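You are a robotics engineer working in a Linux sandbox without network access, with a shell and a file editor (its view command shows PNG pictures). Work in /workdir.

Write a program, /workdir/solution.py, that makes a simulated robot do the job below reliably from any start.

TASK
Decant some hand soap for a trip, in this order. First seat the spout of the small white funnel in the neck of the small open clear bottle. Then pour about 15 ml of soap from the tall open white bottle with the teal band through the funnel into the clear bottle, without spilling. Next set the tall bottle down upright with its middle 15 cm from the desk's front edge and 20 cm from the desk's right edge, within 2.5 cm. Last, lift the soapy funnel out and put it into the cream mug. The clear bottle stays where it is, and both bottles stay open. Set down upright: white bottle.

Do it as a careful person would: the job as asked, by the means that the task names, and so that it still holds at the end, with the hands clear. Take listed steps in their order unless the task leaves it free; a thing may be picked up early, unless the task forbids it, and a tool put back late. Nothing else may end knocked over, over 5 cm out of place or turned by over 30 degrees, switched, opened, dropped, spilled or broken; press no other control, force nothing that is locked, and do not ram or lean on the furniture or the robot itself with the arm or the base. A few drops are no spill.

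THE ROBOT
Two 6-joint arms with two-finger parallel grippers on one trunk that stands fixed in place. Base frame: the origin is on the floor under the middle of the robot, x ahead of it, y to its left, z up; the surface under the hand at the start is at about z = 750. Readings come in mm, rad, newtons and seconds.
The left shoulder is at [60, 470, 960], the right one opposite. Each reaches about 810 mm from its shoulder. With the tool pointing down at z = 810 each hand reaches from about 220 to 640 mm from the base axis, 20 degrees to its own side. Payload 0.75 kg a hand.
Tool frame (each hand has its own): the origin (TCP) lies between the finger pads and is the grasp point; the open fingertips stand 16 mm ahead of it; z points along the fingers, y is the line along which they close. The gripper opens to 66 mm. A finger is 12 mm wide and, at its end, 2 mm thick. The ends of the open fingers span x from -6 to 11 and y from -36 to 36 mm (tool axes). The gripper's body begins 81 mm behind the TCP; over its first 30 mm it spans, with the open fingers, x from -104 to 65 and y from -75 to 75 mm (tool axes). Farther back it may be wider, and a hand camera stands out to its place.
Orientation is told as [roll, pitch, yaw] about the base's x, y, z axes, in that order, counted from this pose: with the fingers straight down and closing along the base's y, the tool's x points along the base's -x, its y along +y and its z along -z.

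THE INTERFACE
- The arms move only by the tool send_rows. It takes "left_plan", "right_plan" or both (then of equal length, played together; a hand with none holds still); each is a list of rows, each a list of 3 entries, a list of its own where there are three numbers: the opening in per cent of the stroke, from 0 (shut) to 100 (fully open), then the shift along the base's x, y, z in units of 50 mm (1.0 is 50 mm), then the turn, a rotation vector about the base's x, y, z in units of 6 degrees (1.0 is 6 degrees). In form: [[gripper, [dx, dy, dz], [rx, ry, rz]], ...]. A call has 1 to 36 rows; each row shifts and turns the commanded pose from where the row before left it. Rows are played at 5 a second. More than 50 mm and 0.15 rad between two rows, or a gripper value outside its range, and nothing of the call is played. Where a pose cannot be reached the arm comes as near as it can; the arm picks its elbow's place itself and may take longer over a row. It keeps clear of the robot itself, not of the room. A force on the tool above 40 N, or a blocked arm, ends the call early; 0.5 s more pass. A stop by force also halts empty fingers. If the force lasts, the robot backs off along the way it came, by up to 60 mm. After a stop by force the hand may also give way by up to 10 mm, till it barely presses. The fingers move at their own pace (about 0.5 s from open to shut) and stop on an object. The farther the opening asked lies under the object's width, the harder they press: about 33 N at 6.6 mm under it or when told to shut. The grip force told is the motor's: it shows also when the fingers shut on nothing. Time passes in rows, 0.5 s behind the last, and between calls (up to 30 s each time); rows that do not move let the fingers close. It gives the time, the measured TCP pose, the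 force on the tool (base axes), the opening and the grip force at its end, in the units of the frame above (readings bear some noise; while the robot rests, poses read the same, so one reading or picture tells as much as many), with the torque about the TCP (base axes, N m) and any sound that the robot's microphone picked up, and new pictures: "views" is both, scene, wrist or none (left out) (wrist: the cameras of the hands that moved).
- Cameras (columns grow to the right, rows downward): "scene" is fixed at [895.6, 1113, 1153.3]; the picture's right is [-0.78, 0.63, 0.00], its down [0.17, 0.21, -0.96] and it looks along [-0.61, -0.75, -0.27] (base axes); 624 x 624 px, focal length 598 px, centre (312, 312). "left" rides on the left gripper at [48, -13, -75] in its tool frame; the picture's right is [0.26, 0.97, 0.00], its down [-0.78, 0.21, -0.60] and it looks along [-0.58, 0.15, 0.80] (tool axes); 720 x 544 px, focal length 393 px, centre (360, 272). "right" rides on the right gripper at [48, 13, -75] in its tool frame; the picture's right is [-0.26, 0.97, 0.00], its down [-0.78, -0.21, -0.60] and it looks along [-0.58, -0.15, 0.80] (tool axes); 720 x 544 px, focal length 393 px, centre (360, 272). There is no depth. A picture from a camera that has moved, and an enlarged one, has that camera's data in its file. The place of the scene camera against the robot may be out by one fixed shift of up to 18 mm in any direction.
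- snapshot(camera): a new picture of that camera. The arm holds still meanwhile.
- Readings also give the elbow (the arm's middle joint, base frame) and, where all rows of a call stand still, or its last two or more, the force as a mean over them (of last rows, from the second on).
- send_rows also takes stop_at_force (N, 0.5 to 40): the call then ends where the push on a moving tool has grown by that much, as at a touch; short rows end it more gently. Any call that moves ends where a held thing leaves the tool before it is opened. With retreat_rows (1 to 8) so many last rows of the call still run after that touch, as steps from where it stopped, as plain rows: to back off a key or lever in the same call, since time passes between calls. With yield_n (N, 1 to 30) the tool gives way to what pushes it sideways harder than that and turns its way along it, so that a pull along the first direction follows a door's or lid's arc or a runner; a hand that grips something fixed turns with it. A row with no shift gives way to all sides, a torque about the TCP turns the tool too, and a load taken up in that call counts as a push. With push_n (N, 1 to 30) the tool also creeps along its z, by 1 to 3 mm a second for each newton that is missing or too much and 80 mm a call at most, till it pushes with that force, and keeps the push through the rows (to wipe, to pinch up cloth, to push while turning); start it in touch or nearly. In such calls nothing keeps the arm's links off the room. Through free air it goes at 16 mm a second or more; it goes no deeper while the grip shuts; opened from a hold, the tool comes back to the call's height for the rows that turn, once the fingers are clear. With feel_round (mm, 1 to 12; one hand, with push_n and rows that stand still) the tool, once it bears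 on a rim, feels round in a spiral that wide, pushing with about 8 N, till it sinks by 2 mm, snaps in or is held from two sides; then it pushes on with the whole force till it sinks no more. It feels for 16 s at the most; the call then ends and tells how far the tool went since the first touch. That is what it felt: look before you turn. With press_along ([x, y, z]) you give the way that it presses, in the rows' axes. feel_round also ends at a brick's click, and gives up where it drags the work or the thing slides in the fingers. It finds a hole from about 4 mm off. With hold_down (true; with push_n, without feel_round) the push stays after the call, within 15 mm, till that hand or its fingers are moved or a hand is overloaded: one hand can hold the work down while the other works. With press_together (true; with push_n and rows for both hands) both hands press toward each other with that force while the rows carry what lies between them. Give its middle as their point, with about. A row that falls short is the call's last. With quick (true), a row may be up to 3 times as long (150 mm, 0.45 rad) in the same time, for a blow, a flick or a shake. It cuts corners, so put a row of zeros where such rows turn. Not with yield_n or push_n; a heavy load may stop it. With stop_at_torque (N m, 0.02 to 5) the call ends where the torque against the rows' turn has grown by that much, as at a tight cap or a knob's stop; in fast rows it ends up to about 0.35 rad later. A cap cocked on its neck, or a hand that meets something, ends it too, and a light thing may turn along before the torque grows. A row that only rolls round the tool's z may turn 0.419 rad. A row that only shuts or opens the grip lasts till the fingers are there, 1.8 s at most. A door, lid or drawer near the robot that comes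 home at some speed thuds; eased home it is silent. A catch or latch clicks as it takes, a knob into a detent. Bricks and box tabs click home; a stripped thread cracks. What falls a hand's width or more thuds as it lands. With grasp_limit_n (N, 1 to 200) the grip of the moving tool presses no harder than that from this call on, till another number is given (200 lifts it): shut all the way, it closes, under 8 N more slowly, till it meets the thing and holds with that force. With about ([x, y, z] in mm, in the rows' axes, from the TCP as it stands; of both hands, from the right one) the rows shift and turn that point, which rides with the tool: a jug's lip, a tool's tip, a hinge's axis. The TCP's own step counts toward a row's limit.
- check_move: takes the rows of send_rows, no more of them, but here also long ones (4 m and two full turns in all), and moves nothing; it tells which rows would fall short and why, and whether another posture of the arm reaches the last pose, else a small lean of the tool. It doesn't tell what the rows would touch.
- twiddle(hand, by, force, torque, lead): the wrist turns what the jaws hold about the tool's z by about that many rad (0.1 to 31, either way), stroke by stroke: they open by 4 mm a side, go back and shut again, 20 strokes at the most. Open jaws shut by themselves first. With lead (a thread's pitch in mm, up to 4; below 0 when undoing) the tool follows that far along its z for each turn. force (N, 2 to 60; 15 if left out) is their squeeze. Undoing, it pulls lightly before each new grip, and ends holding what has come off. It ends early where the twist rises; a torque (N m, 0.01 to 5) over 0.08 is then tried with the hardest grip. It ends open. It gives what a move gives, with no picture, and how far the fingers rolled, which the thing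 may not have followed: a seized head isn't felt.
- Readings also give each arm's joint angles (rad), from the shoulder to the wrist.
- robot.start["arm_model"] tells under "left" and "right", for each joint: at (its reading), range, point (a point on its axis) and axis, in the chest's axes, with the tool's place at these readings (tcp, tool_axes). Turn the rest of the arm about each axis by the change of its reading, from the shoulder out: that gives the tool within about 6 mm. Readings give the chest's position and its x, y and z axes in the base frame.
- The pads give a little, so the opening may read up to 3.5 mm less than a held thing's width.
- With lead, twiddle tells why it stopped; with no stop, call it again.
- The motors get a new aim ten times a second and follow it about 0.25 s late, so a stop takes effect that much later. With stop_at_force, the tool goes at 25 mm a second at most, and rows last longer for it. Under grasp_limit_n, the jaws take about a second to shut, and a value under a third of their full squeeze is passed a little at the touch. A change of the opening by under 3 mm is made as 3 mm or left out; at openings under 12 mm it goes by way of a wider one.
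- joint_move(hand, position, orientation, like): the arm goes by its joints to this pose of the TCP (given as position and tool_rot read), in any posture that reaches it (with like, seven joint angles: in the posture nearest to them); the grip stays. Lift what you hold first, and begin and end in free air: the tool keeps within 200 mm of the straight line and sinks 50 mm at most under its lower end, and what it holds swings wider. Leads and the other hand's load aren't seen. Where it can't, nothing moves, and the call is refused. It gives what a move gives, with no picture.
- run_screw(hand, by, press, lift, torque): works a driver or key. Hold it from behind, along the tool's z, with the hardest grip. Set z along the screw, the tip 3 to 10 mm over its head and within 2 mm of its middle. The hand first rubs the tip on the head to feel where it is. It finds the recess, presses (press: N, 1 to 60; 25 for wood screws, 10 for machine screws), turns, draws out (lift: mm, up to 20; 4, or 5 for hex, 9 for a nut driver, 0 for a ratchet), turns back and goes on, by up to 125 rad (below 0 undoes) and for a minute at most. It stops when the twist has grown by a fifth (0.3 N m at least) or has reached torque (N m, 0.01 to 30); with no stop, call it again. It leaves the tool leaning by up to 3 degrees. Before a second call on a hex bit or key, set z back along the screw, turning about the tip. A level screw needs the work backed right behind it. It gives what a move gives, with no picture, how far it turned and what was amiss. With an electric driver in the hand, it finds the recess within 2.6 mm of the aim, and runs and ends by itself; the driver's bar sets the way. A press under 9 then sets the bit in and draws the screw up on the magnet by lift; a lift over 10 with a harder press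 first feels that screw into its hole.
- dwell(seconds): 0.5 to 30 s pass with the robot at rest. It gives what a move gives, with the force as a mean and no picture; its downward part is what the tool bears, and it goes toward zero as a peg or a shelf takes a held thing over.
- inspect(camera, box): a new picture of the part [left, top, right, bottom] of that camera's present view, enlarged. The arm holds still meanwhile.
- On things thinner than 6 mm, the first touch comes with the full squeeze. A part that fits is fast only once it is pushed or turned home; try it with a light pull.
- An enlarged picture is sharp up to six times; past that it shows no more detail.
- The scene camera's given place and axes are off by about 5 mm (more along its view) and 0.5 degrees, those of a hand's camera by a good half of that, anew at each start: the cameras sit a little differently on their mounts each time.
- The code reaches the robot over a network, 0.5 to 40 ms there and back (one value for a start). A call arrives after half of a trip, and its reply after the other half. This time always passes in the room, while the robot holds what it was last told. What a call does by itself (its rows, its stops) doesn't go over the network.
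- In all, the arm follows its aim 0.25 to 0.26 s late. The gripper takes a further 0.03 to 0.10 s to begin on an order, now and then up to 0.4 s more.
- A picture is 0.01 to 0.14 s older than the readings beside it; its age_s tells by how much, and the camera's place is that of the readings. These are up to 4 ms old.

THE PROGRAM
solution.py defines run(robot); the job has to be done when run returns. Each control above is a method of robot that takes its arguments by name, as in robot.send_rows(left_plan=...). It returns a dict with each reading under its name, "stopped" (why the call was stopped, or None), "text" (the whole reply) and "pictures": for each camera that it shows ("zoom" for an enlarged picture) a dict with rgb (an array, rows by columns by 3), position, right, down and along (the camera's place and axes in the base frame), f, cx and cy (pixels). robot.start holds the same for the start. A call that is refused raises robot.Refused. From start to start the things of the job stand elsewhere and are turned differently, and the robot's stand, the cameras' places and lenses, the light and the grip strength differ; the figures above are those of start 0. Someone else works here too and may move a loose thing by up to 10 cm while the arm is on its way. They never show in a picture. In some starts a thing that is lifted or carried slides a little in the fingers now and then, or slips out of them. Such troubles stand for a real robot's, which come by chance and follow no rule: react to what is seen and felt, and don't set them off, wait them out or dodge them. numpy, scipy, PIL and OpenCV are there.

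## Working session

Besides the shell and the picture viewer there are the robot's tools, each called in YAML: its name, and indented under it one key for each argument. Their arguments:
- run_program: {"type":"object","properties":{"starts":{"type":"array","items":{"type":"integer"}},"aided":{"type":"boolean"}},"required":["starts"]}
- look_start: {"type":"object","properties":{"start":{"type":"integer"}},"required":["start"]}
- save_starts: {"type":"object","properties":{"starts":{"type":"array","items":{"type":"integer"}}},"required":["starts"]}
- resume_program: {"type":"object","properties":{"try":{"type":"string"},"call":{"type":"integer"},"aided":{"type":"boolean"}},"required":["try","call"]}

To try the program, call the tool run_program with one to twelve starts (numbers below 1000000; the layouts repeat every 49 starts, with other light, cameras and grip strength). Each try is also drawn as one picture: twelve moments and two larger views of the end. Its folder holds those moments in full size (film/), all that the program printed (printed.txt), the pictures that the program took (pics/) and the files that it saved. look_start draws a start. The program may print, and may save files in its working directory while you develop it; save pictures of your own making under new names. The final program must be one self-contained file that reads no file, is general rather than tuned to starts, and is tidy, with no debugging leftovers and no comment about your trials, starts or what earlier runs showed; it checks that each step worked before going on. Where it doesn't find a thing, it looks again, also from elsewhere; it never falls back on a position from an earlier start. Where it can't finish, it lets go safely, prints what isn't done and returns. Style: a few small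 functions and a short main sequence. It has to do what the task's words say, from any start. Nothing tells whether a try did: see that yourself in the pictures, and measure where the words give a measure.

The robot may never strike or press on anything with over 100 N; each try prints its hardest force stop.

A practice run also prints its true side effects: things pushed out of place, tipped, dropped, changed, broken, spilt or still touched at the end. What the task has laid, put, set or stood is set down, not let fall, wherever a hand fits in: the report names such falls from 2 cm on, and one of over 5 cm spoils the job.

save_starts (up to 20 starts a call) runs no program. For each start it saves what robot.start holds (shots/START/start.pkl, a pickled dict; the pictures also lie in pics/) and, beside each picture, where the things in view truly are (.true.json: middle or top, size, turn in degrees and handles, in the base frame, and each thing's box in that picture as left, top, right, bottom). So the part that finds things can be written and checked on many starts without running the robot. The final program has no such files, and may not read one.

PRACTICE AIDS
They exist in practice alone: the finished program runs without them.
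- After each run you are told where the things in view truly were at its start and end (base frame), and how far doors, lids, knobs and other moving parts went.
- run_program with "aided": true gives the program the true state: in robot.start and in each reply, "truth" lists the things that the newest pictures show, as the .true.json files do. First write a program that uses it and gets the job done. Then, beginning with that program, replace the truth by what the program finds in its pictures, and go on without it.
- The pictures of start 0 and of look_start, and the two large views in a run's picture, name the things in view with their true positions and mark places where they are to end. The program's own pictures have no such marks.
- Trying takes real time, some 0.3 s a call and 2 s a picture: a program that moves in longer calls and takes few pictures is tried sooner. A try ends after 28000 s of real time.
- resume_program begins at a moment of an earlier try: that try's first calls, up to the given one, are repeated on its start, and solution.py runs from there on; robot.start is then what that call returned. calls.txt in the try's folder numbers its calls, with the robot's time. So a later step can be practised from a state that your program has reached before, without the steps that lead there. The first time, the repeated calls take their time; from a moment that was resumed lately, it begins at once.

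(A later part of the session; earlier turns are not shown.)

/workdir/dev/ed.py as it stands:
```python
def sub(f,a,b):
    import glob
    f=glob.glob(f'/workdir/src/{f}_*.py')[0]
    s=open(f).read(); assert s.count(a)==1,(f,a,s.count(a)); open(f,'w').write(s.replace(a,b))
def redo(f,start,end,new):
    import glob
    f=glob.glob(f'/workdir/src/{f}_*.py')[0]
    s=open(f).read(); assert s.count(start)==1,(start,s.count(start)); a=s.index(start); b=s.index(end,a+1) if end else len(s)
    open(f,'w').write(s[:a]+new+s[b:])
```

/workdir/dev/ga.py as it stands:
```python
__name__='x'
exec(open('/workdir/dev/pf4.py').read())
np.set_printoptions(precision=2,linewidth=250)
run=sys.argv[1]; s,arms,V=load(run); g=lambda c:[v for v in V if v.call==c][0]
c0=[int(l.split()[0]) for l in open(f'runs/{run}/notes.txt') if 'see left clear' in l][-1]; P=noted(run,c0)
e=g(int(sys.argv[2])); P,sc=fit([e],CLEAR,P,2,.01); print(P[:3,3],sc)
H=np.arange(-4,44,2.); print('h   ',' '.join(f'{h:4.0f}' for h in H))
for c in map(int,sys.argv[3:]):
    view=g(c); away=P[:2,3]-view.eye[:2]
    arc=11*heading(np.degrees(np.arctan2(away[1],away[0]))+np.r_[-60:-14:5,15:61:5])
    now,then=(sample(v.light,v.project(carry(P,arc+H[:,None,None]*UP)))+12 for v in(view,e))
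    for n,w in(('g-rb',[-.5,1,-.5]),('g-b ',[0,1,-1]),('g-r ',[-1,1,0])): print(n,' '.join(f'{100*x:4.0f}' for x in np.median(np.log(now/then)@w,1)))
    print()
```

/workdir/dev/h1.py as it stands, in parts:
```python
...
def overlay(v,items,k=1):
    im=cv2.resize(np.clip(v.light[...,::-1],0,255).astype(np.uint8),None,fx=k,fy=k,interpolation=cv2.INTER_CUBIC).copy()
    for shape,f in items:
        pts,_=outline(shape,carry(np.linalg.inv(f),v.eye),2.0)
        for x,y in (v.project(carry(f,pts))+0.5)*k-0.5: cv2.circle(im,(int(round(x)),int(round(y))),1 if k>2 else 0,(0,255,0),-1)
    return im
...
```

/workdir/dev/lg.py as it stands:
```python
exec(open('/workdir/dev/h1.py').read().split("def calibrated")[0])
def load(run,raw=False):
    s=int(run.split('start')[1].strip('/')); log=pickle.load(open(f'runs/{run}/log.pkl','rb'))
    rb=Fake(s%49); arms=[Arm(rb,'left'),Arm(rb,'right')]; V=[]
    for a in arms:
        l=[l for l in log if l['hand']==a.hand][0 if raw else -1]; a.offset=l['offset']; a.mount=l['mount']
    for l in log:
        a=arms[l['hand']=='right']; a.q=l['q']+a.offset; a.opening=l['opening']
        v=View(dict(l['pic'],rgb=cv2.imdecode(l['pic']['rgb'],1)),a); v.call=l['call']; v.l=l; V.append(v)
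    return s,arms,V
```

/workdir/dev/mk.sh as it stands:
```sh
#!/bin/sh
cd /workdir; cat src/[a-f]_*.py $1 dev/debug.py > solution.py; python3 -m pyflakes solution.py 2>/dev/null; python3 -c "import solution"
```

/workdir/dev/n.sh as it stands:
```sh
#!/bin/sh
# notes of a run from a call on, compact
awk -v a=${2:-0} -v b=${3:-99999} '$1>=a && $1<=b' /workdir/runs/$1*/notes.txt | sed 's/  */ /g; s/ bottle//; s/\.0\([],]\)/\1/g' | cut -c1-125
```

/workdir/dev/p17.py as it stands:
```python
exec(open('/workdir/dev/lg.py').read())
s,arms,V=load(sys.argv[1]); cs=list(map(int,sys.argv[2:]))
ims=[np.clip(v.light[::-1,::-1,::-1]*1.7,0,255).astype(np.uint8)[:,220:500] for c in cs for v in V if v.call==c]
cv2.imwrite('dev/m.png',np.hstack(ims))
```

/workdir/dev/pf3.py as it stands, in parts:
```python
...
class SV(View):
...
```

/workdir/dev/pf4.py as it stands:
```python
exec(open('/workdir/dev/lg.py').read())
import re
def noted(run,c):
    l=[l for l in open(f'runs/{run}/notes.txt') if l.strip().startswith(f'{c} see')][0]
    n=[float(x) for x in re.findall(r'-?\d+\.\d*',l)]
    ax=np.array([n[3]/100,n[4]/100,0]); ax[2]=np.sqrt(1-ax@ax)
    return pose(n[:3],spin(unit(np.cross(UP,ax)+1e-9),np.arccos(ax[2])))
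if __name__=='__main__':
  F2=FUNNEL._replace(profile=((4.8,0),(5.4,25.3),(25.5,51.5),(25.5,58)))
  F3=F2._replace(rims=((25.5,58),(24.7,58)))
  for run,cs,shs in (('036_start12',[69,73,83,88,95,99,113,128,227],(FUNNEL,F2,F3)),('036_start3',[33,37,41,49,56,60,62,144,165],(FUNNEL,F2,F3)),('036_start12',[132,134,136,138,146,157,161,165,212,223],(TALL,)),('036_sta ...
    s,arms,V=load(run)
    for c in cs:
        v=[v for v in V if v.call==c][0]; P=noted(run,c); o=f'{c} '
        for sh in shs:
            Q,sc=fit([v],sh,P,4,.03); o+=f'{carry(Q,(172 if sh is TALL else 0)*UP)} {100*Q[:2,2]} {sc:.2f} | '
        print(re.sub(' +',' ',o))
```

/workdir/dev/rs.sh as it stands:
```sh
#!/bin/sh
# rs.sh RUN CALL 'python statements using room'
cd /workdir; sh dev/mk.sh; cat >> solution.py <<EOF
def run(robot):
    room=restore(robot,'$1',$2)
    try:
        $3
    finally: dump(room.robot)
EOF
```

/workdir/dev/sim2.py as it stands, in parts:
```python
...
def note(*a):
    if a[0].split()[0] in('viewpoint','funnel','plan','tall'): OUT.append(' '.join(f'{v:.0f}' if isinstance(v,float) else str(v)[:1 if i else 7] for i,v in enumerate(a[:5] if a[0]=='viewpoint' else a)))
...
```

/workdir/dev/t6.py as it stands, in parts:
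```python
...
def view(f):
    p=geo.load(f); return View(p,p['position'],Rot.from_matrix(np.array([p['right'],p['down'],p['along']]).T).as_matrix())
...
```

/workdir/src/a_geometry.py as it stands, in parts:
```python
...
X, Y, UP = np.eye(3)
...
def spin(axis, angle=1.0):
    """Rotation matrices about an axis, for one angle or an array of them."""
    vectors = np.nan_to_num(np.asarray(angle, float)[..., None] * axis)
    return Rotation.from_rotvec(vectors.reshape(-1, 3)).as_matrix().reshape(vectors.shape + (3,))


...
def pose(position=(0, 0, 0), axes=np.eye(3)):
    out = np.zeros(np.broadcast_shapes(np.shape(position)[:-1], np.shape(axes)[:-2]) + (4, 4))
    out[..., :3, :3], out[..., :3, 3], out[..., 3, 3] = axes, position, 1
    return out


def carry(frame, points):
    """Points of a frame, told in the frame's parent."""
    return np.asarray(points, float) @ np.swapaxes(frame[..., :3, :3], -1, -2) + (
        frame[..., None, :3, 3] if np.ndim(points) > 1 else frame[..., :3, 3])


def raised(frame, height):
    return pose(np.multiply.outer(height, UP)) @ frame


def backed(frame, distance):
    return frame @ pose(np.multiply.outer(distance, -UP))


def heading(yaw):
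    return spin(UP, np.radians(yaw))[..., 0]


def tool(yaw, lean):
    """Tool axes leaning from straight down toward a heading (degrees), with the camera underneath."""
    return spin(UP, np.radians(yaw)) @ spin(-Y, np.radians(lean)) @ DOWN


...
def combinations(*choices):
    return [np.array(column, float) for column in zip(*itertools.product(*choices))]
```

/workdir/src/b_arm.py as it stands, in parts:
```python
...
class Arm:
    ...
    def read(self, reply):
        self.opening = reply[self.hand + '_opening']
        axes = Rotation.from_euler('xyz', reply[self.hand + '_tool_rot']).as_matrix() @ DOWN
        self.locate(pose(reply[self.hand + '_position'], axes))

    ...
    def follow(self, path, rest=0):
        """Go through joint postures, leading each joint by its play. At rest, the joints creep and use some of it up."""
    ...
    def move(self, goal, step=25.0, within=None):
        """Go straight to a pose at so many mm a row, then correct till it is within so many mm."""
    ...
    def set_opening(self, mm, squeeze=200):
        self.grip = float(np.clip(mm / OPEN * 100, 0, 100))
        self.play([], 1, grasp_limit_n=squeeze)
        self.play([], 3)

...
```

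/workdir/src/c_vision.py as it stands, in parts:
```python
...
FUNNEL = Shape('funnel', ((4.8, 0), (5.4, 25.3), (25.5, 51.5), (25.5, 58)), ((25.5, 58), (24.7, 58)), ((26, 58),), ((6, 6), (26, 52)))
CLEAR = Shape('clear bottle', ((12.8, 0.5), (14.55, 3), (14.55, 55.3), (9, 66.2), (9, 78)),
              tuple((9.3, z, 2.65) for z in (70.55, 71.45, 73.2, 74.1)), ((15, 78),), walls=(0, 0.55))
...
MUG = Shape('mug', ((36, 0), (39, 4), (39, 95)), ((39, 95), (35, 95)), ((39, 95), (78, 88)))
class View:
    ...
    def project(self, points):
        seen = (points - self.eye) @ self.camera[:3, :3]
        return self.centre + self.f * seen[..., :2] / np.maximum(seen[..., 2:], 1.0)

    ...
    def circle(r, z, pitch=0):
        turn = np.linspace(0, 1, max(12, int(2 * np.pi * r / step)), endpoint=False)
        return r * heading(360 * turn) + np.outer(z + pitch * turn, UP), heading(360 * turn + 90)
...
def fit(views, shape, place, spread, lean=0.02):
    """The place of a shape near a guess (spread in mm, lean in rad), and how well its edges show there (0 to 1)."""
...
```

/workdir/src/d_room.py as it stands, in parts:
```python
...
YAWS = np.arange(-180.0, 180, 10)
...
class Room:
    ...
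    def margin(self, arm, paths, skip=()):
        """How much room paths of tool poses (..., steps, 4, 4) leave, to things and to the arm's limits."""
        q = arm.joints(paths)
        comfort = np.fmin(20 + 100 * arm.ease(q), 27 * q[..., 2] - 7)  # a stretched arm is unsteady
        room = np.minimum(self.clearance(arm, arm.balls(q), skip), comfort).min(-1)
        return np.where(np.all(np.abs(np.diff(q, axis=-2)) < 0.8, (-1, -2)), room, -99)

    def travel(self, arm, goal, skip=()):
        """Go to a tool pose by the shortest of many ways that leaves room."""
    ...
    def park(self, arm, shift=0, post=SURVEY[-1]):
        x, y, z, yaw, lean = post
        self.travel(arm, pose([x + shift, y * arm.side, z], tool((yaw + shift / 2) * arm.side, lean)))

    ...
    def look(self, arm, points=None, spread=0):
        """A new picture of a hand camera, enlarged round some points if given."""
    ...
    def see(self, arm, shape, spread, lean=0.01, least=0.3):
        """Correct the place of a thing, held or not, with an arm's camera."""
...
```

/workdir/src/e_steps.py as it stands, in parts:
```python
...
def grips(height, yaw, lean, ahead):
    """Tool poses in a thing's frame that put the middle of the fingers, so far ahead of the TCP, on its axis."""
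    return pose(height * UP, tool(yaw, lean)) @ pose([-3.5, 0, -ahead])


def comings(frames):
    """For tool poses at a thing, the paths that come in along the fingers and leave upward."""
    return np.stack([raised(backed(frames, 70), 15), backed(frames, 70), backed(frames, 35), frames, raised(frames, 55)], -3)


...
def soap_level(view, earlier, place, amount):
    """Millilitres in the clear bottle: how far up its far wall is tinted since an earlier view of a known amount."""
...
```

```bash
cd /workdir; sh dev/n.sh 039_start3 30 70 | cut -c1-110;  sh dev/n.sh 039_start12 30 330 | grep -v 'search\|true mug\|true clear\|see right funnel\|see left funnel\|see right tall' | awk '!($2=="true" && NR%3)' | cut -c1-90
```

```text
 30 calibration 1.25 [ 0.3 -0.2 -0.1 -0.6 0. 1.7] [ 1.6 0. -0. -4.4 -0.7 2.4]
 30 corner [ 190. -352. 750.] 0.67
 30 search tall [428. -88. 750.] ax[0. 0.] 0.45
 30 search mug [360. 196. 750.] ax[0. 0.] 0.40
 30 search funnel [432. 56. 750.] ax[0. 0.] 0.55
 30 search clear [496. -24. 750.] ax[0. 0.] 0.37
 30 funnel grip left 30.00 30.00 12.38
 32 true funnel [432, 58, 779] 0
 33 true funnel [431, 59, 779] 1
 33 see left funnel [430.1 54.9 753.1] ax[-0.3 0.3] 0.61
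 34 true funnel [389, 127, 765] 69
 35 see left funnel [438. 92.9 782.5] ax[-3.2 1.9] 0.24
 35 TROUBLE seat_funnel the funnel is not where it was
 66 search tall [424. -88. 750.] ax[0. 0.] 0.43
 66 search mug [356. 196. 750.] ax[0. 0.] 0.39
 66 search funnel [464. 492. 802.] ax[0. 0.] 0.12
 66 search funnel [359.3 125. 754.6] ax[ 90.2 -24.2] z0.36 0.26
 66 search clear [496. -20. 750.] ax[0. 0.] 0.29
 66 funnel grip left -30.00 50.00 -0.37
 66 TROUBLE seat_funnel the funnel is out of reach
 30 calibration 1.14 [ 1. -0. -0.1 -2.9 0.1 -0.6] [ 0.7 0. -0. -1.6 0.2 0.7]
 30 corner [ 210. -452. 750.] 0.61
 30 funnel grip left -80.00 70.00 17.34
 50 shut 50.40 [56. -1.2 27.6] ax[-94. 0.6] z-0.34
 51 true funnel [438, 48, 817] 1
 56 true funnel [524, -130, 872] 1
 56 viewpoint right 0.00 28.00 304.50 19.00 29.43
 60 viewpoint right 100.00 33.00 210.00 19.00 25.57
 64 neck [ 521.5 -126. 748.8] ax[-0.4 0.6] 0.44 [ 4.4 -0.6 -1.2]
 64 miss [ 3.2 -1.9] 18.68 0
 66 miss [ 2.8 -1.5] 11.78 0
 68 miss [-0.1 -0.9] 3.19 0
 70 miss [-0.1 -0.9] 2.78 0
 72 miss [-1.7 0.6] -9.34 9.78
 73 true funnel [523, -126, 841] 2
 74 miss [-0.2 0.4] -15.19 0
 76 miss [-0.5 0.2] -21.82 0
 82 see right clear [ 521.6 -128.9 751. ] ax[ 0. -0.4] 0.49
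 83 DONE seat_funnel
 84 tall grip 10.00 25.00
110 shut 27.90 [170.3 0.5 23.9] ax[-99.6 -0.8] z-0.09
112 plan pour 90.00 20.44
112 viewpoint left -80.00 28.00 276.00 19.00 26.15
115 see left clear [ 520.1 -123.2 754.1] ax[-0.2 1.7] 0.45
118 grip [ 3. -0.1 8.5]
119 true tall [523, -208, 875] 62
121 see left clear [ 520.3 -124. 753.4] ax[-1. 3.7] 0.48
123 lip [ 2.6 4.4 43.4] [-2.2 -2.3 -1.8] 62.99 0.50
125 grip [ 3. -0.2 8.7]
127 dip 65 63.88 0.00 0.00
128 grip [ 3.1 -0.2 8.7]
129 true tall [522, -211, 877] 64
130 dip 66.50 64.80 0.00 0.00
131 grip [ 3.1 -0.2 8.6]
132 true tall [522, -212, 879] 66
133 dip 68.00 66.52 0.00 0.00
134 grip [ 3.1 -0.2 8.6]
135 true tall [522, -213, 882] 68
136 dip 69.50 67.90 0.00 0.00
137 grip [ 3.2 -0.2 8.5]
138 true tall [522, -213, 884] 69
139 dip 71.00 69.26 0.00 0.00
140 grip [ 3.2 -0.2 8.5]
141 true tall [522, -214, 886] 70
142 dip 72.50 70.67 0.00 0.00
143 grip [ 3. -0.2 8.8]
144 true tall [521, -215, 888] 72
145 dip 74.00 72.47 0.00 0.00
146 grip [ 3.1 -0.2 8.6]
147 true tall [522, -215, 891] 74
148 dip 75.50 74.03 0.00 0.00
149 grip [ 3.2 -0.2 8.6]
150 true tall [522, -216, 893] 75
151 dip 77.00 75.36 0.00 0.00
152 grip [ 3.2 -0.2 8.5]
153 true tall [522, -216, 896] 76
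154 dip 78.50 76.81 0.00 0.00
155 grip [ 3.3 -0.2 8.4]
156 true tall [521, -217, 899] 78
157 dip 80.00 78.41 0.00 0.00
158 grip [ 3.1 -0.2 8.7]
159 true tall [521, -217, 901] 80
160 dip 81.50 79.93 0.00 0.00
161 grip [ 3.2 -0.2 8.5]
162 true funnel [522, -126, 831] 1
163 dip 83.00 81.27 0.54 0.54
164 grip [ 3. -0.2 8.7]
166 dip 83.73 81.96 7.07 7.61
167 grip [ 3.1 -0.2 8.6]
169 dip 83.56 81.66 5.30 12.91
170 grip [ 3.2 -0.2 8.6]
172 dip 83.11 81.31 1.09 13.99
173 grip [ 3.2 -0.2 8.6]
175 dip 83.14 81.49 0 13.99
176 grip [ 3.2 -0.2 8.5]
178 dip 83.84 81.75 1.49 15.49
179 true funnel [522, -127, 831] 2
179 DONE pour
181 true tall [366, -250, 893] 2
185 true tall [363, -250, 858] 1
193 DONE set_down
193 funnel grip left -80.00 70.00 18.77
212 shut 50.30 [54.5 0.2 29.9] ax[-93.8 -0.5] z-0.35
214 plan mug -80.00 50.00 20.35 20.00
215 true funnel [257, 255, 930] 20
216 see left mug [248. 248. 750.] ax[0. 0.] 0.00
216 TROUBLE stow_funnel the mug is not where it was
217 true funnel [257, 253, 979] 19
221 true funnel [235, 403, 1067] 69
224 true funnel [391, 145, 1047] 71
230 true funnel [412, 455, 1064] 80
236 true funnel [226, 417, 1069] 69
245 plan mug -80.00 50.00 20.35 20.00
246 true funnel [231, 263, 900] 24
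247 see left mug [248.7 251.3 752.9] ax[-0.2 -0.2] 0.44
249 true funnel [248, 260, 886] 21
252 true funnel [248, 259, 891] 21
255 see left mug [249.2 251. 752.9] ax[ 0. -1.] 0.51
258 true funnel [247, 259, 851] 21
261 true funnel [248, 258, 856] 21
263 see left mug [249.6 248.7 750.8] ax[0.4 1.9] 0.39
264 true funnel [247, 262, 826] 22
267 true funnel [249, 258, 829] 21
268 see left mug [245.4 251.8 752.2] ax[2.5 0.8] 0.28
268 TROUBLE stow_funnel the mug is not where it was
269 true funnel [248, 251, 883] 19
273 true funnel [228, 394, 1070] 68
278 true funnel [401, 306, 1049] 63
284 true funnel [228, 416, 1069] 69
294 true funnel [225, 416, 1068] 69
297 plan mug -80.00 50.00 20.35 20.00
299 true funnel [232, 263, 901] 24
299 see left mug [249. 250.6 752.4] ax[ 0. -0.1] 0.46
301 true funnel [248, 259, 886] 21
302 see left mug [248.7 251.1 752.5] ax[ 0.2 -0.7] 0.48
304 true funnel [249, 260, 850] 22
307 see left mug [249.8 248.9 751. ] ax[0.2 1.6] 0.41
310 true funnel [250, 257, 833] 21
313 true funnel [249, 260, 825] 22
315 see left mug [246.8 249.9 753.1] ax[1.7 2.2] 0.27
315 TROUBLE stow_funnel the mug is not where it was
318 true funnel [251, 250, 888] 19
321 true funnel [266, 99, 1022] 83
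327 true funnel [302, 256, 1066] 87
```

View /workdir/runs/039_start3/film.png

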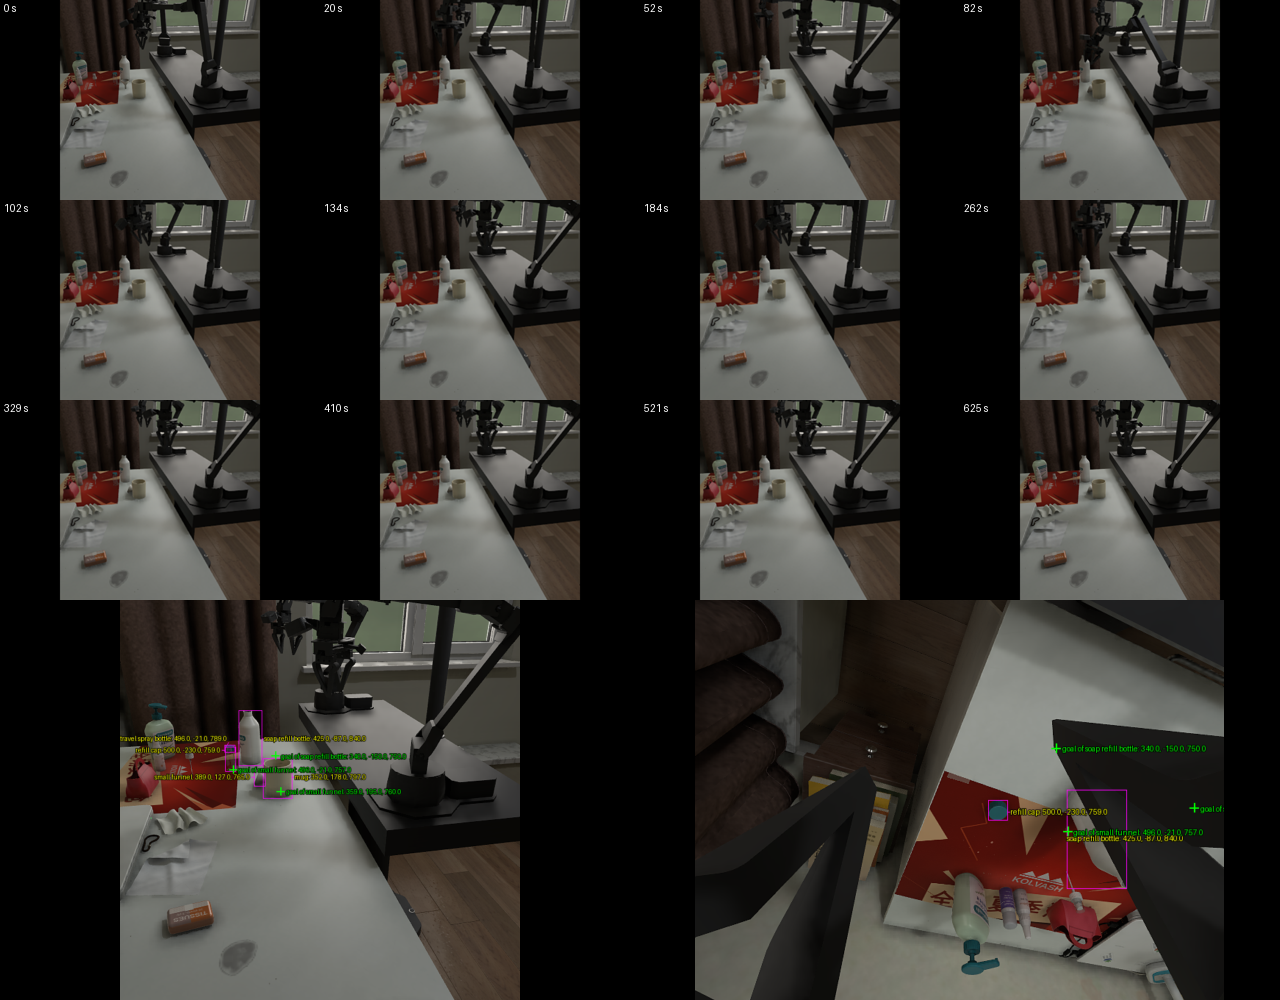

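```bash
cd /workdir; cat > dev/dump.txt <<'E'
arm=room.right; room.park(room.left)
        del room.places[FUNNEL]
        yaw=np.arange(-40.,71,5); ch=grips(45,yaw,60,4); sp=room.margin(arm,comings(room.places[CLEAR]@ch),[CLEAR]); b=np.argmax(np.minimum(sp,15)-abs(yaw-20)/10); note('g',yaw[b],sp[b])
        CL=CLEAR; room.travel(arm,comings(room.places[CLEAR]@ch[b])[0])
        for d in (70,35,0,0):
            with suppress(Trouble): room.see(arm,CLEAR,4,0.005,0.2)
            arm.move(backed(room.places[CLEAR]@ch[b],d),10,within=2)
        arm.set_opening(0,15); note('op',arm.opening)
        arm.move(raised(arm.pose,160),10)
        arm.move(pose(arm.pose[:3,3],tool(yaw[b],88)),10)
        q=arm.q.copy(); s=-np.sign(q[5]) or 1; arm.follow(q+np.outer(np.linspace(0,1,25),np.eye(6)[5]*s*2.6)); 
        for i in range(2): room.robot.dwell(seconds=25)
        room.look(arm)
E
sh dev/rs.sh 039_start12 193 "$(cat dev/dump.txt)"; python3 dev/p17.py 039_start12 160 163 166 169 178
```

```text
(no output)
```

resume_program:
  try: "039_start12"
  call: 193
  aided: true

```text
start 12: the program crashed; ended at 297 s after 1 calls; force stops 0; side effects: none; picture: runs/040_start12/film.png
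truly, at the start (base frame, mm): small funnel middle [441.0, 48.0, 779.0], turned -56.0 degrees; travel spray bottle middle [522.0, -127.0, 789.0], turned 31.0 degrees; soap refill bottle middle [433.0, -214.0, 840.0], turned -59.0 degrees; desk front top [320.0, 180.0, 750.0], turned -90.0 degrees; mug middle [262.0, 233.0, 797.0], turned -52.0 degrees; refill cap middle [500.0, -330.0, 759.0], turned -90.0 degrees; clear sprayer hood middle [620.0, -99.0, 836.0], turned -90.0 degrees; sprayer button middle [620.0, -99.0, 837.0], slid to -0.0 (shut 0.0, open 4.0); hand soap pump middle [726.0, -286.0, 937.0], slid to -0.0 (shut 0.0, open 13.0); sprayer top middle [620.0, -100.0, 790.0], turned -90.0 degrees
truly, at the end (base frame, mm): small funnel middle [522.0, -127.0, 831.0], turned -39.0 degrees; travel spray bottle middle [522.0, -127.0, 789.0], turned 32.0 degrees; soap refill bottle middle [364.0, -251.0, 840.0], turned -68.0 degrees; desk front top [320.0, 180.0, 750.0], turned -90.0 degrees; mug middle [262.0, 233.0, 797.0], turned -52.0 degrees; refill cap middle [500.0, -330.0, 759.0], turned -90.0 degrees; clear sprayer hood middle [620.0, -99.0, 836.0], turned -90.0 degrees; sprayer button middle [620.0, -99.0, 837.0], slid to -0.0 (shut 0.0, open 4.0); sprayer top middle [620.0, -100.0, 790.0], turned -90.0 degrees; hand soap pump middle [726.0, -286.0, 937.0], slid to -0.0 (shut 0.0, open 13.0)
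truly, parts that move: sprayer button slides from 0 (shut) to 4 (open) mm: -0 at the start, -0 to -0 on the way, -0 at the end; hand soap pump slides from 0 (shut) to 13 (open) mm: -0 at the start, -0 to -0 on the way, -0 at the end
Traceback (most recent call last):
  File "solution.py", line 1123, in run
    CL=CLEAR; room.travel(arm,comings(room.places[CLEAR]@ch[b])[0])
              ~~~~~~~~~~~^^^^^^^^^^^^^^^^^^^^^^^^^^^^^^^^^^^^^^^^^^
  File "solution.py", line 568, in travel
    raise Trouble(f'the {arm.hand} arm does not reach')
<run_path>.Trouble: the right arm does not reach
```

View /workdir/dev/m.png

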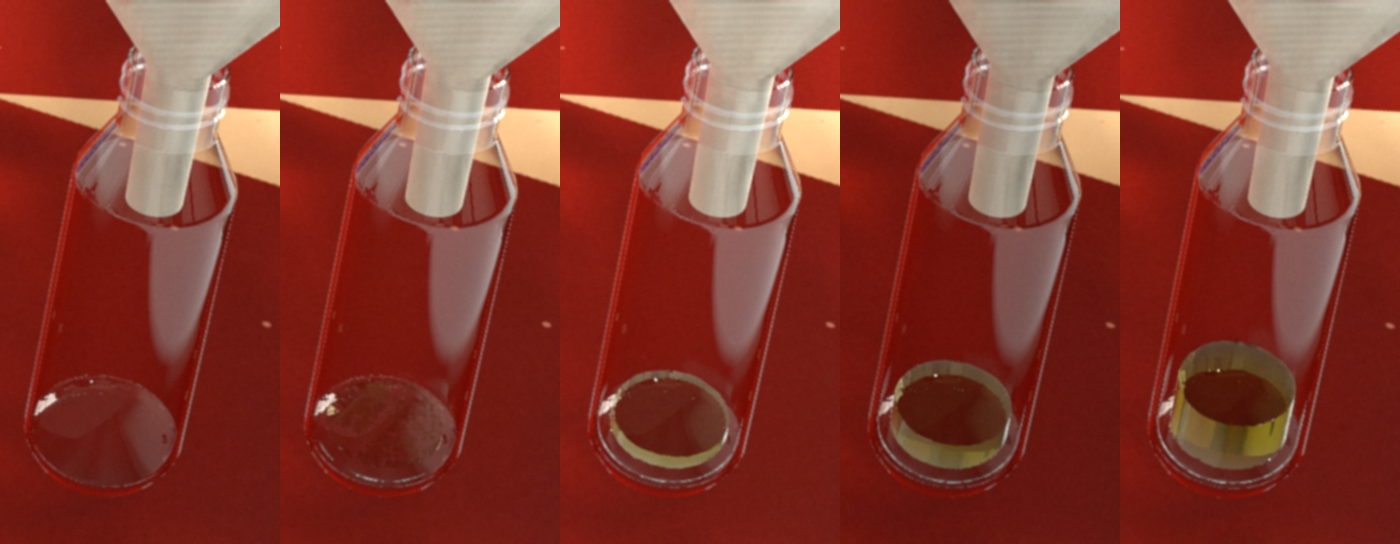

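```bash
cd /workdir; python3 dev/ga.py 039_start12 160 163 166 169 178
```

```text
[ 519.99 -123.77  753.56] 0.5131791193682448
h      -4   -2    0    2    4    6    8   10   12   14   16   18   20   22   24   26   28   30   32   34   36   38   40   42
g-rb    4    6    5    4    5    1    1    0    0    0    0    1    0    0    0    0    0    0    0   -0   -0    0   -0    0
g-b     8   10    9   11    4   -1   -0   -0    1   -0   -0    1    0    0   -0    0    0    0   -0    0   -0    0   -0   -0
g-r     1    1    1    1    5    6    1    1    1    1    0   -0    0    1   -0    0    0    0    0    0   -0   -0   -1   -0

g-rb    7    5    6    6   13   36    4    2    0    0   -0    0    0    0    0   -0    0    0    0    0    0   -0   -0   -0
g-b    12   10   11   13   14   -3   -7   -1    1    1   -0    0    0    0   -0    0    0   -0    0   -0    0   -0    0   -0
g-r     2    2    1   -2   12   77   12    5    0    0    0    1    0    0   -0   -0    0    0    1    0    1   -0   -0    0

g-rb   11   11   10    9   15   48   45    2    0    1    0   -0    0   -0    0   -0    0    0    0   -0   -0   -0    0    0
g-b    20   20   22   22   23   10   -4   -7   -1   -2   -2   -1   -1   -1   -0   -1   -0   -0   -0   -1   -1   -0   -1    0
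g-r     4    2    0   -4    4   88   93   10    2    2    1    0    1    0    0    0    1    1    0    0    0   -0    0    0

g-rb   48   44   19   14   17   35   59   54   46    5    2    0    1    0    0    0    0   -1    0    0    0    0    0    0
g-b    40   33   31   32   33   29   26   14   -0   -2   -0   -0   -0   -0    0   -0   -0   -1    0   -0   -0   -0   -0   -0
g-r    41   33    4   -2   -5   39   92   93   93   11    3    1    1    1    1    1    1    0    1    0   -0    0    0    0
```

```bash
cd /workdir; cat > dev/x.py <<'E'
__name__='x'
exec(open('/workdir/dev/pf4.py').read())
exec(open('src/d_room.py').read()); exec(open('src/e_steps.py').read())
run='039_start12'; s,arms,V=load(run); g=lambda c:[v for v in V if v.call==c][0]
P=noted(run,121); print(P)
for c in(163,166,169,172,175,178): print(c,soap_level(g(c),g(160),P,0))
st=pickle.load(open(f'runs/{run}/states.pkl','rb'))[1]; d=pickle.loads(st[179])[0]; print(d['places']['clear bottle'],d['poured'])
P=d['places']['clear bottle']
for c in(163,166,169,172,175,178): print(c,soap_level(g(c),g(160),P,0), g(c).f,g(c).centre,g(c).eye)
print(g(160).f,g(160).centre,g(160).eye)
E
python3 dev/x.py; grep -n "def soap_level" -A8 runs/039_start12/*.py 2>/dev/null| head -20; ls runs/039_start12
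```

```text
[[   1.     0.    -0.   520.3]
 [   0.     1.     0.  -124. ]
 [   0.    -0.     1.   753.4]
 [   0.     0.     0.     1. ]]
163 0.9510869565217391
166 3.9402173913043477
169 4.3478260869565215
172 5.842391304347826
175 5.163043478260869
178 6.7934782608695645
[[  -0.7    0.8   -0.   520.3]
 [  -0.8   -0.7    0.  -124. ]
 [   0.     0.     1.   753.4]
 [   0.     0.     0.     1. ]] 15.489130434782608
163 0.5434782608695652 1527.9 [200.2 881.6] [443.7  99.6 960.3]
166 7.608695652173913 1527.9 [196.3 881.6] [443.7  99.6 960.3]
169 12.907608695652174 1527.9 [196.3 881.6] [443.9  99.7 960.3]
172 13.994565217391303 1527.9 [196.3 881.6] [443.9  99.7 960.4]
175 13.451086956521738 1527.9 [196.3 881.6] [443.9  99.7 960.4]
178 15.489130434782608 1527.9 [196.3 881.6] [443.9  99.7 960.4]
1527.9 [200.2 881.6] [443.7  99.6 960.3]
893:def soap_level(view, earlier, place, amount):
894-    """Millilitres in the clear bottle: how far up its far wall is tinted since an earlier view of a known amount."""
895-    heights, away = np.arange(FLOOR + amount * RISE, 55, 0.25), place[:2, 3] - view.eye[:2]
896-    arc = 11 * heading(np.degrees(np.arctan2(away[1], away[0])) + np.r_[-60:-14:5, 15:61:5])
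897-    now, then = (sample(v.light, v.project(carry(place, arc + heights[:, None, None] * UP))) + 12 for v in (view, earlier))
898-    tint = np.median(np.log(now / then) @ [-0.5, 1, -0.5], 1)
899-    return amount + np.argmax(np.r_[0, np.cumsum(np.minimum(tint, 0.12) - 0.04)]) * 0.25 / RISE
900-
901-
calls.txt
film
film.png
log.pkl
notes.txt
pics
plays.pkl
printed.txt
solution.py
states.pkl
```

```bash
cd /workdir; PYTHONPATH=$PYTHONPATH:dev python3 - <<'E'
from ed import *
sub('e',"place[:2, 3] - view.eye[:2]","-carry(np.linalg.inv(place), view.eye)")
E
cat > dev/dump.txt <<'E'
del room.places[FUNNEL]
        room.places[CLEAR]=pose(room.places[CLEAR][:3,3]*[1,1,0]+750*UP)
        yaw,lean=combinations(YAWS,(55,60,65)); ch=grips(47,yaw,lean,4)
        sps=[np.minimum(room.margin(a,comings(room.places[CLEAR]@ch),[CLEAR,a.other]),20)+a.side for a in room.arms]; k=int(sps[1].max()>sps[0].max()); arm=room.arms[k]; b=sps[k].argmax(); note('g',arm.hand,yaw[b],lean[b],sps[k][b])
        room.park(arm.other); room.travel(arm,comings(room.places[CLEAR]@ch[b])[0])
        for d in (70,35,0,0):
            with suppress(Trouble): room.see(arm,CLEAR,4,0.005,0.2)
            arm.move(backed(room.places[CLEAR]@ch[b],d),10,within=2)
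        arm.set_opening(0,15); note('op',arm.opening)
        arm.move(raised(arm.pose,160),10)
        arm.move(pose(arm.pose[:3,3],tool(yaw[b],88)),10)
        q=arm.q.copy(); s=-np.sign(q[5]) or 1; arm.follow(q+np.outer(np.linspace(0,1,25),np.eye(6)[5]*s*2.7))
        for i in range(2): room.robot.dwell(seconds=25)
        room.look(arm)
E
sh dev/rs.sh 039_start12 193 "$(cat dev/dump.txt)"
```

```text
(no output)
```

resume_program:
  try: "039_start12"
  call: 193
  aided: true

```text
start 12: the program ran to its end; ended at 376 s after 18 calls; force stops 0; side effects: travel tipped; travel was pushed out of place; travel is still touched; picture: runs/041_start12/film.png
truly, at the start (base frame, mm): small funnel middle [441.0, 48.0, 779.0], turned -56.0 degrees; travel spray bottle middle [522.0, -127.0, 789.0], turned 31.0 degrees; soap refill bottle middle [433.0, -214.0, 840.0], turned -59.0 degrees; desk front top [320.0, 180.0, 750.0], turned -90.0 degrees; mug middle [262.0, 233.0, 797.0], turned -52.0 degrees; refill cap middle [500.0, -330.0, 759.0], turned -90.0 degrees; clear sprayer hood middle [620.0, -99.0, 836.0], turned -90.0 degrees; sprayer button middle [620.0, -99.0, 837.0], slid to -0.0 (shut 0.0, open 4.0); hand soap pump middle [726.0, -286.0, 937.0], slid to -0.0 (shut 0.0, open 13.0); sprayer top middle [620.0, -100.0, 790.0], turned -90.0 degrees
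truly, at the end (base frame, mm): small funnel middle [508.0, -105.0, 924.0], turned 10.0 degrees; travel spray bottle middle [526.0, -134.0, 960.0], turned -94.0 degrees; soap refill bottle middle [364.0, -251.0, 840.0], turned -68.0 degrees; desk front top [320.0, 180.0, 750.0], turned -90.0 degrees; mug middle [262.0, 233.0, 797.0], turned -52.0 degrees; clear sprayer hood middle [620.0, -99.0, 836.0], turned -90.0 degrees; sprayer button middle [620.0, -99.0, 837.0], slid to -0.0 (shut 0.0, open 4.0); sprayer top middle [620.0, -100.0, 790.0], turned -90.0 degrees; pointed cap middle [726.0, -165.0, 841.0], turned -90.0 degrees; round cap middle [733.0, -200.0, 829.0], turned -82.0 degrees; hand soap pump middle [726.0, -286.0, 937.0], slid to -0.0 (shut 0.0, open 13.0); saline bottle middle [726.0, -165.0, 787.0], turned -90.0 degrees; hand soap bottle collar middle [734.0, -293.0, 836.0], turned -132.0 degrees; cooling lotion bottle middle [733.0, -200.0, 788.0], turned -82.0 degrees; refill cap middle [500.0, -330.0, 759.0], turned -90.0 degrees; hand soap bottle middle [734.0, -293.0, 828.0], turned -132.0 degrees
truly, parts that move: sprayer button slides from 0 (shut) to 4 (open) mm: -0 at the start, -0 to -0 on the way, -0 at the end; hand soap pump slides from 0 (shut) to 13 (open) mm: -0 at the start, -0 to -0 on the way, -0 at the end; right desk drawer slides from 0 (shut) to 350 (open) mm: 0 at the start, 0 to 0 on the way, 0 at the end
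```

View /workdir/runs/041_start12/film.png

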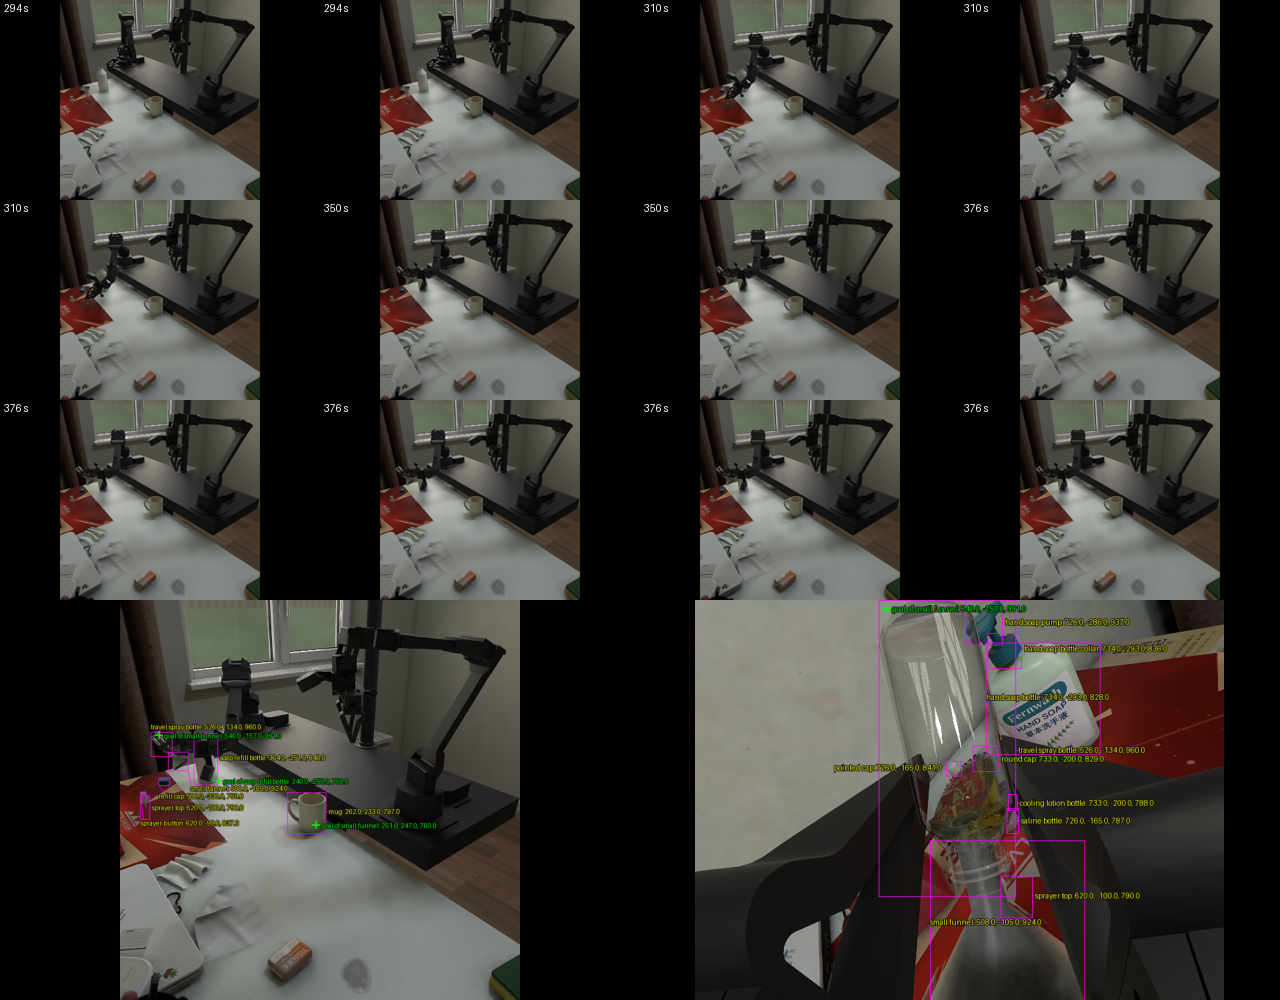

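```bash
cd /workdir; sh dev/n.sh 041_start12 | tail -22; grep -l -i "spil" runs/*/printed.txt runs/*/calls.txt runs/*/solution.py 2>/dev/null | head -3; ls -t dev/e*.py | head -20 | tr '\n' ' '; grep -l -i "invert\|dump_\|upside" dev/*.py
```

```text
193 g right -30.00 55.00 19.00
194 true funnel [522, -127, 831] 2
194 true clear [522, -127, 789] 0
194 true tall [364, -251, 840] 0
194 true mug [262, 233, 797] 0
196 see right clear [ 524.9 -127.2 747.6] ax[-0. -0.5] 0.43
198 see right clear [ 521.5 -126.3 748.9] ax[-0.3 0. ] 0.45
200 see right clear [ 522.3 -127.1 747.6] ax[-0.7 -0.2] 0.47
202 see right clear [ 523. -128. 747.3] ax[-0.8 -0.2] 0.43
204 true funnel [522, -125, 831] 0
204 true clear [522, -125, 789] 0
205 op 26.10
206 true funnel [523, -125, 989] 0
206 true clear [523, -125, 948] 0
207 true funnel [511, -118, 983] 34
207 true clear [530, -130, 947] 32
208 true funnel [510, -105, 927] 138
208 true clear [527, -135, 963] 136
209 true funnel [509, -105, 925] 138
209 true clear [526, -134, 961] 136
210 true funnel [508, -105, 924] 139
210 true clear [526, -134, 960] 136
dev/ed.py dev/e14.py dev/e13.py dev/e12.py dev/e11.py dev/e10.py dev/e9.py dev/e8.py dev/e7.py dev/e6.py dev/e5.py dev/e3.py dev/e4.py dev/e2.py dev/e1.py 
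```

```bash
cd /workdir; sed -i 's/^del room.places\[FUNNEL\]/room.left.move(raised(room.left.pose,60))/; s/k=int(sps\[1\].max()>sps\[0\].max())/k=1/; s/s\*2.7/s*2.9/' dev/dump.txt; sh dev/rs.sh 039_start12 216 "$(cat dev/dump.txt)"
```

```text
(no output)
```

resume_program:
  try: "039_start12"
  call: 216
  aided: true

```text
start 12: the program ran to its end; ended at 410 s after 19 calls; force stops 0; side effects: travel tipped; spilled 6 ml or g; travel was pushed out of place; travel is still touched; funnel is still touched; something was spilt; picture: runs/042_start12/film.png
truly, at the start (base frame, mm): small funnel middle [441.0, 48.0, 779.0], turned -56.0 degrees; travel spray bottle middle [522.0, -127.0, 789.0], turned 31.0 degrees; soap refill bottle middle [433.0, -214.0, 840.0], turned -59.0 degrees; desk front top [320.0, 180.0, 750.0], turned -90.0 degrees; mug middle [262.0, 233.0, 797.0], turned -52.0 degrees; refill cap middle [500.0, -330.0, 759.0], turned -90.0 degrees; clear sprayer hood middle [620.0, -99.0, 836.0], turned -90.0 degrees; sprayer button middle [620.0, -99.0, 837.0], slid to -0.0 (shut 0.0, open 4.0); hand soap pump middle [726.0, -286.0, 937.0], slid to -0.0 (shut 0.0, open 13.0); sprayer top middle [620.0, -100.0, 790.0], turned -90.0 degrees
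truly, at the end (base frame, mm): small funnel middle [236.0, 405.0, 1069.0], turned 15.0 degrees; travel spray bottle middle [528.0, -136.0, 967.0], turned -99.0 degrees; soap refill bottle middle [364.0, -251.0, 840.0], turned -68.0 degrees; desk front top [320.0, 180.0, 750.0], turned -90.0 degrees; mug middle [262.0, 233.0, 797.0], turned -52.0 degrees; clear sprayer hood middle [620.0, -99.0, 836.0], turned -90.0 degrees; sprayer button middle [620.0, -99.0, 837.0], slid to -0.0 (shut 0.0, open 4.0); sprayer top middle [620.0, -100.0, 790.0], turned -90.0 degrees; pointed cap middle [726.0, -165.0, 841.0], turned -90.0 degrees; round cap middle [733.0, -200.0, 829.0], turned -82.0 degrees; hand soap pump middle [726.0, -286.0, 937.0], slid to -0.0 (shut 0.0, open 13.0); saline bottle middle [726.0, -165.0, 787.0], turned -90.0 degrees; hand soap bottle collar middle [734.0, -293.0, 836.0], turned -132.0 degrees; refill cap middle [500.0, -330.0, 759.0], turned -90.0 degrees; cooling lotion bottle middle [733.0, -200.0, 788.0], turned -82.0 degrees; hand soap bottle middle [734.0, -293.0, 828.0], turned -132.0 degrees
truly, parts that move: sprayer button slides from 0 (shut) to 4 (open) mm: -0 at the start, -0 to -0 on the way, -0 at the end; hand soap pump slides from 0 (shut) to 13 (open) mm: -0 at the start, -0 to -0 on the way, -0 at the end; right desk drawer slides from 0 (shut) to 350 (open) mm: 0 at the start, 0 to 0 on the way, 0 at the end
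```

```bash
cd /workdir; cat > dev/x.py <<'E'
exec(open('/workdir/dev/pf3.py').read().split("rows=[]")[0])
ims=[]
for run in('038_start3','038_start12'):
    t,p=pickle.load(open(f'runs/{run}/z.pkl','rb'))['mug']; v=SV(p); c=np.array(t['centre'][:2]+[750.])-19*heading(t['yaw']); P=pose(c)
    for sp in(10,3,1): P,sc=fit([v],MUG,P,sp,.003)
    print(t,sc); P=P@pose(axes=spin(UP,np.radians(t['yaw'])))
    im=overlay(v,[(MUG,P)])
    for r in range(40,81,10):
        for z in range(20,91,10): cv2.circle(im,tuple(v.project(carry(P,[r,0,z])).astype(int)),2,(0,0,255),-1)
    ims.append(im)
cv2.imwrite('dev/m.png',np.hstack(ims))
E
python3 dev/x.py
```

```text
{'name': 'mug', 'centre': [352.0, 178.0, 797.0], 'size': [116.0, 78.0, 95.0], 'yaw': -112.0, 'tilt': 0, 'foot_top_z': [750.0, 845.0], 'handles': [[332.0, 129.0, 805.0]]} 0.4286074457530252
{'name': 'mug', 'centre': [262.0, 233.0, 797.0], 'size': [116.0, 78.0, 95.0], 'yaw': -52.0, 'tilt': 0, 'foot_top_z': [750.0, 845.0], 'handles': [[295.0, 190.0, 805.0]]} 0.41781884765625
```

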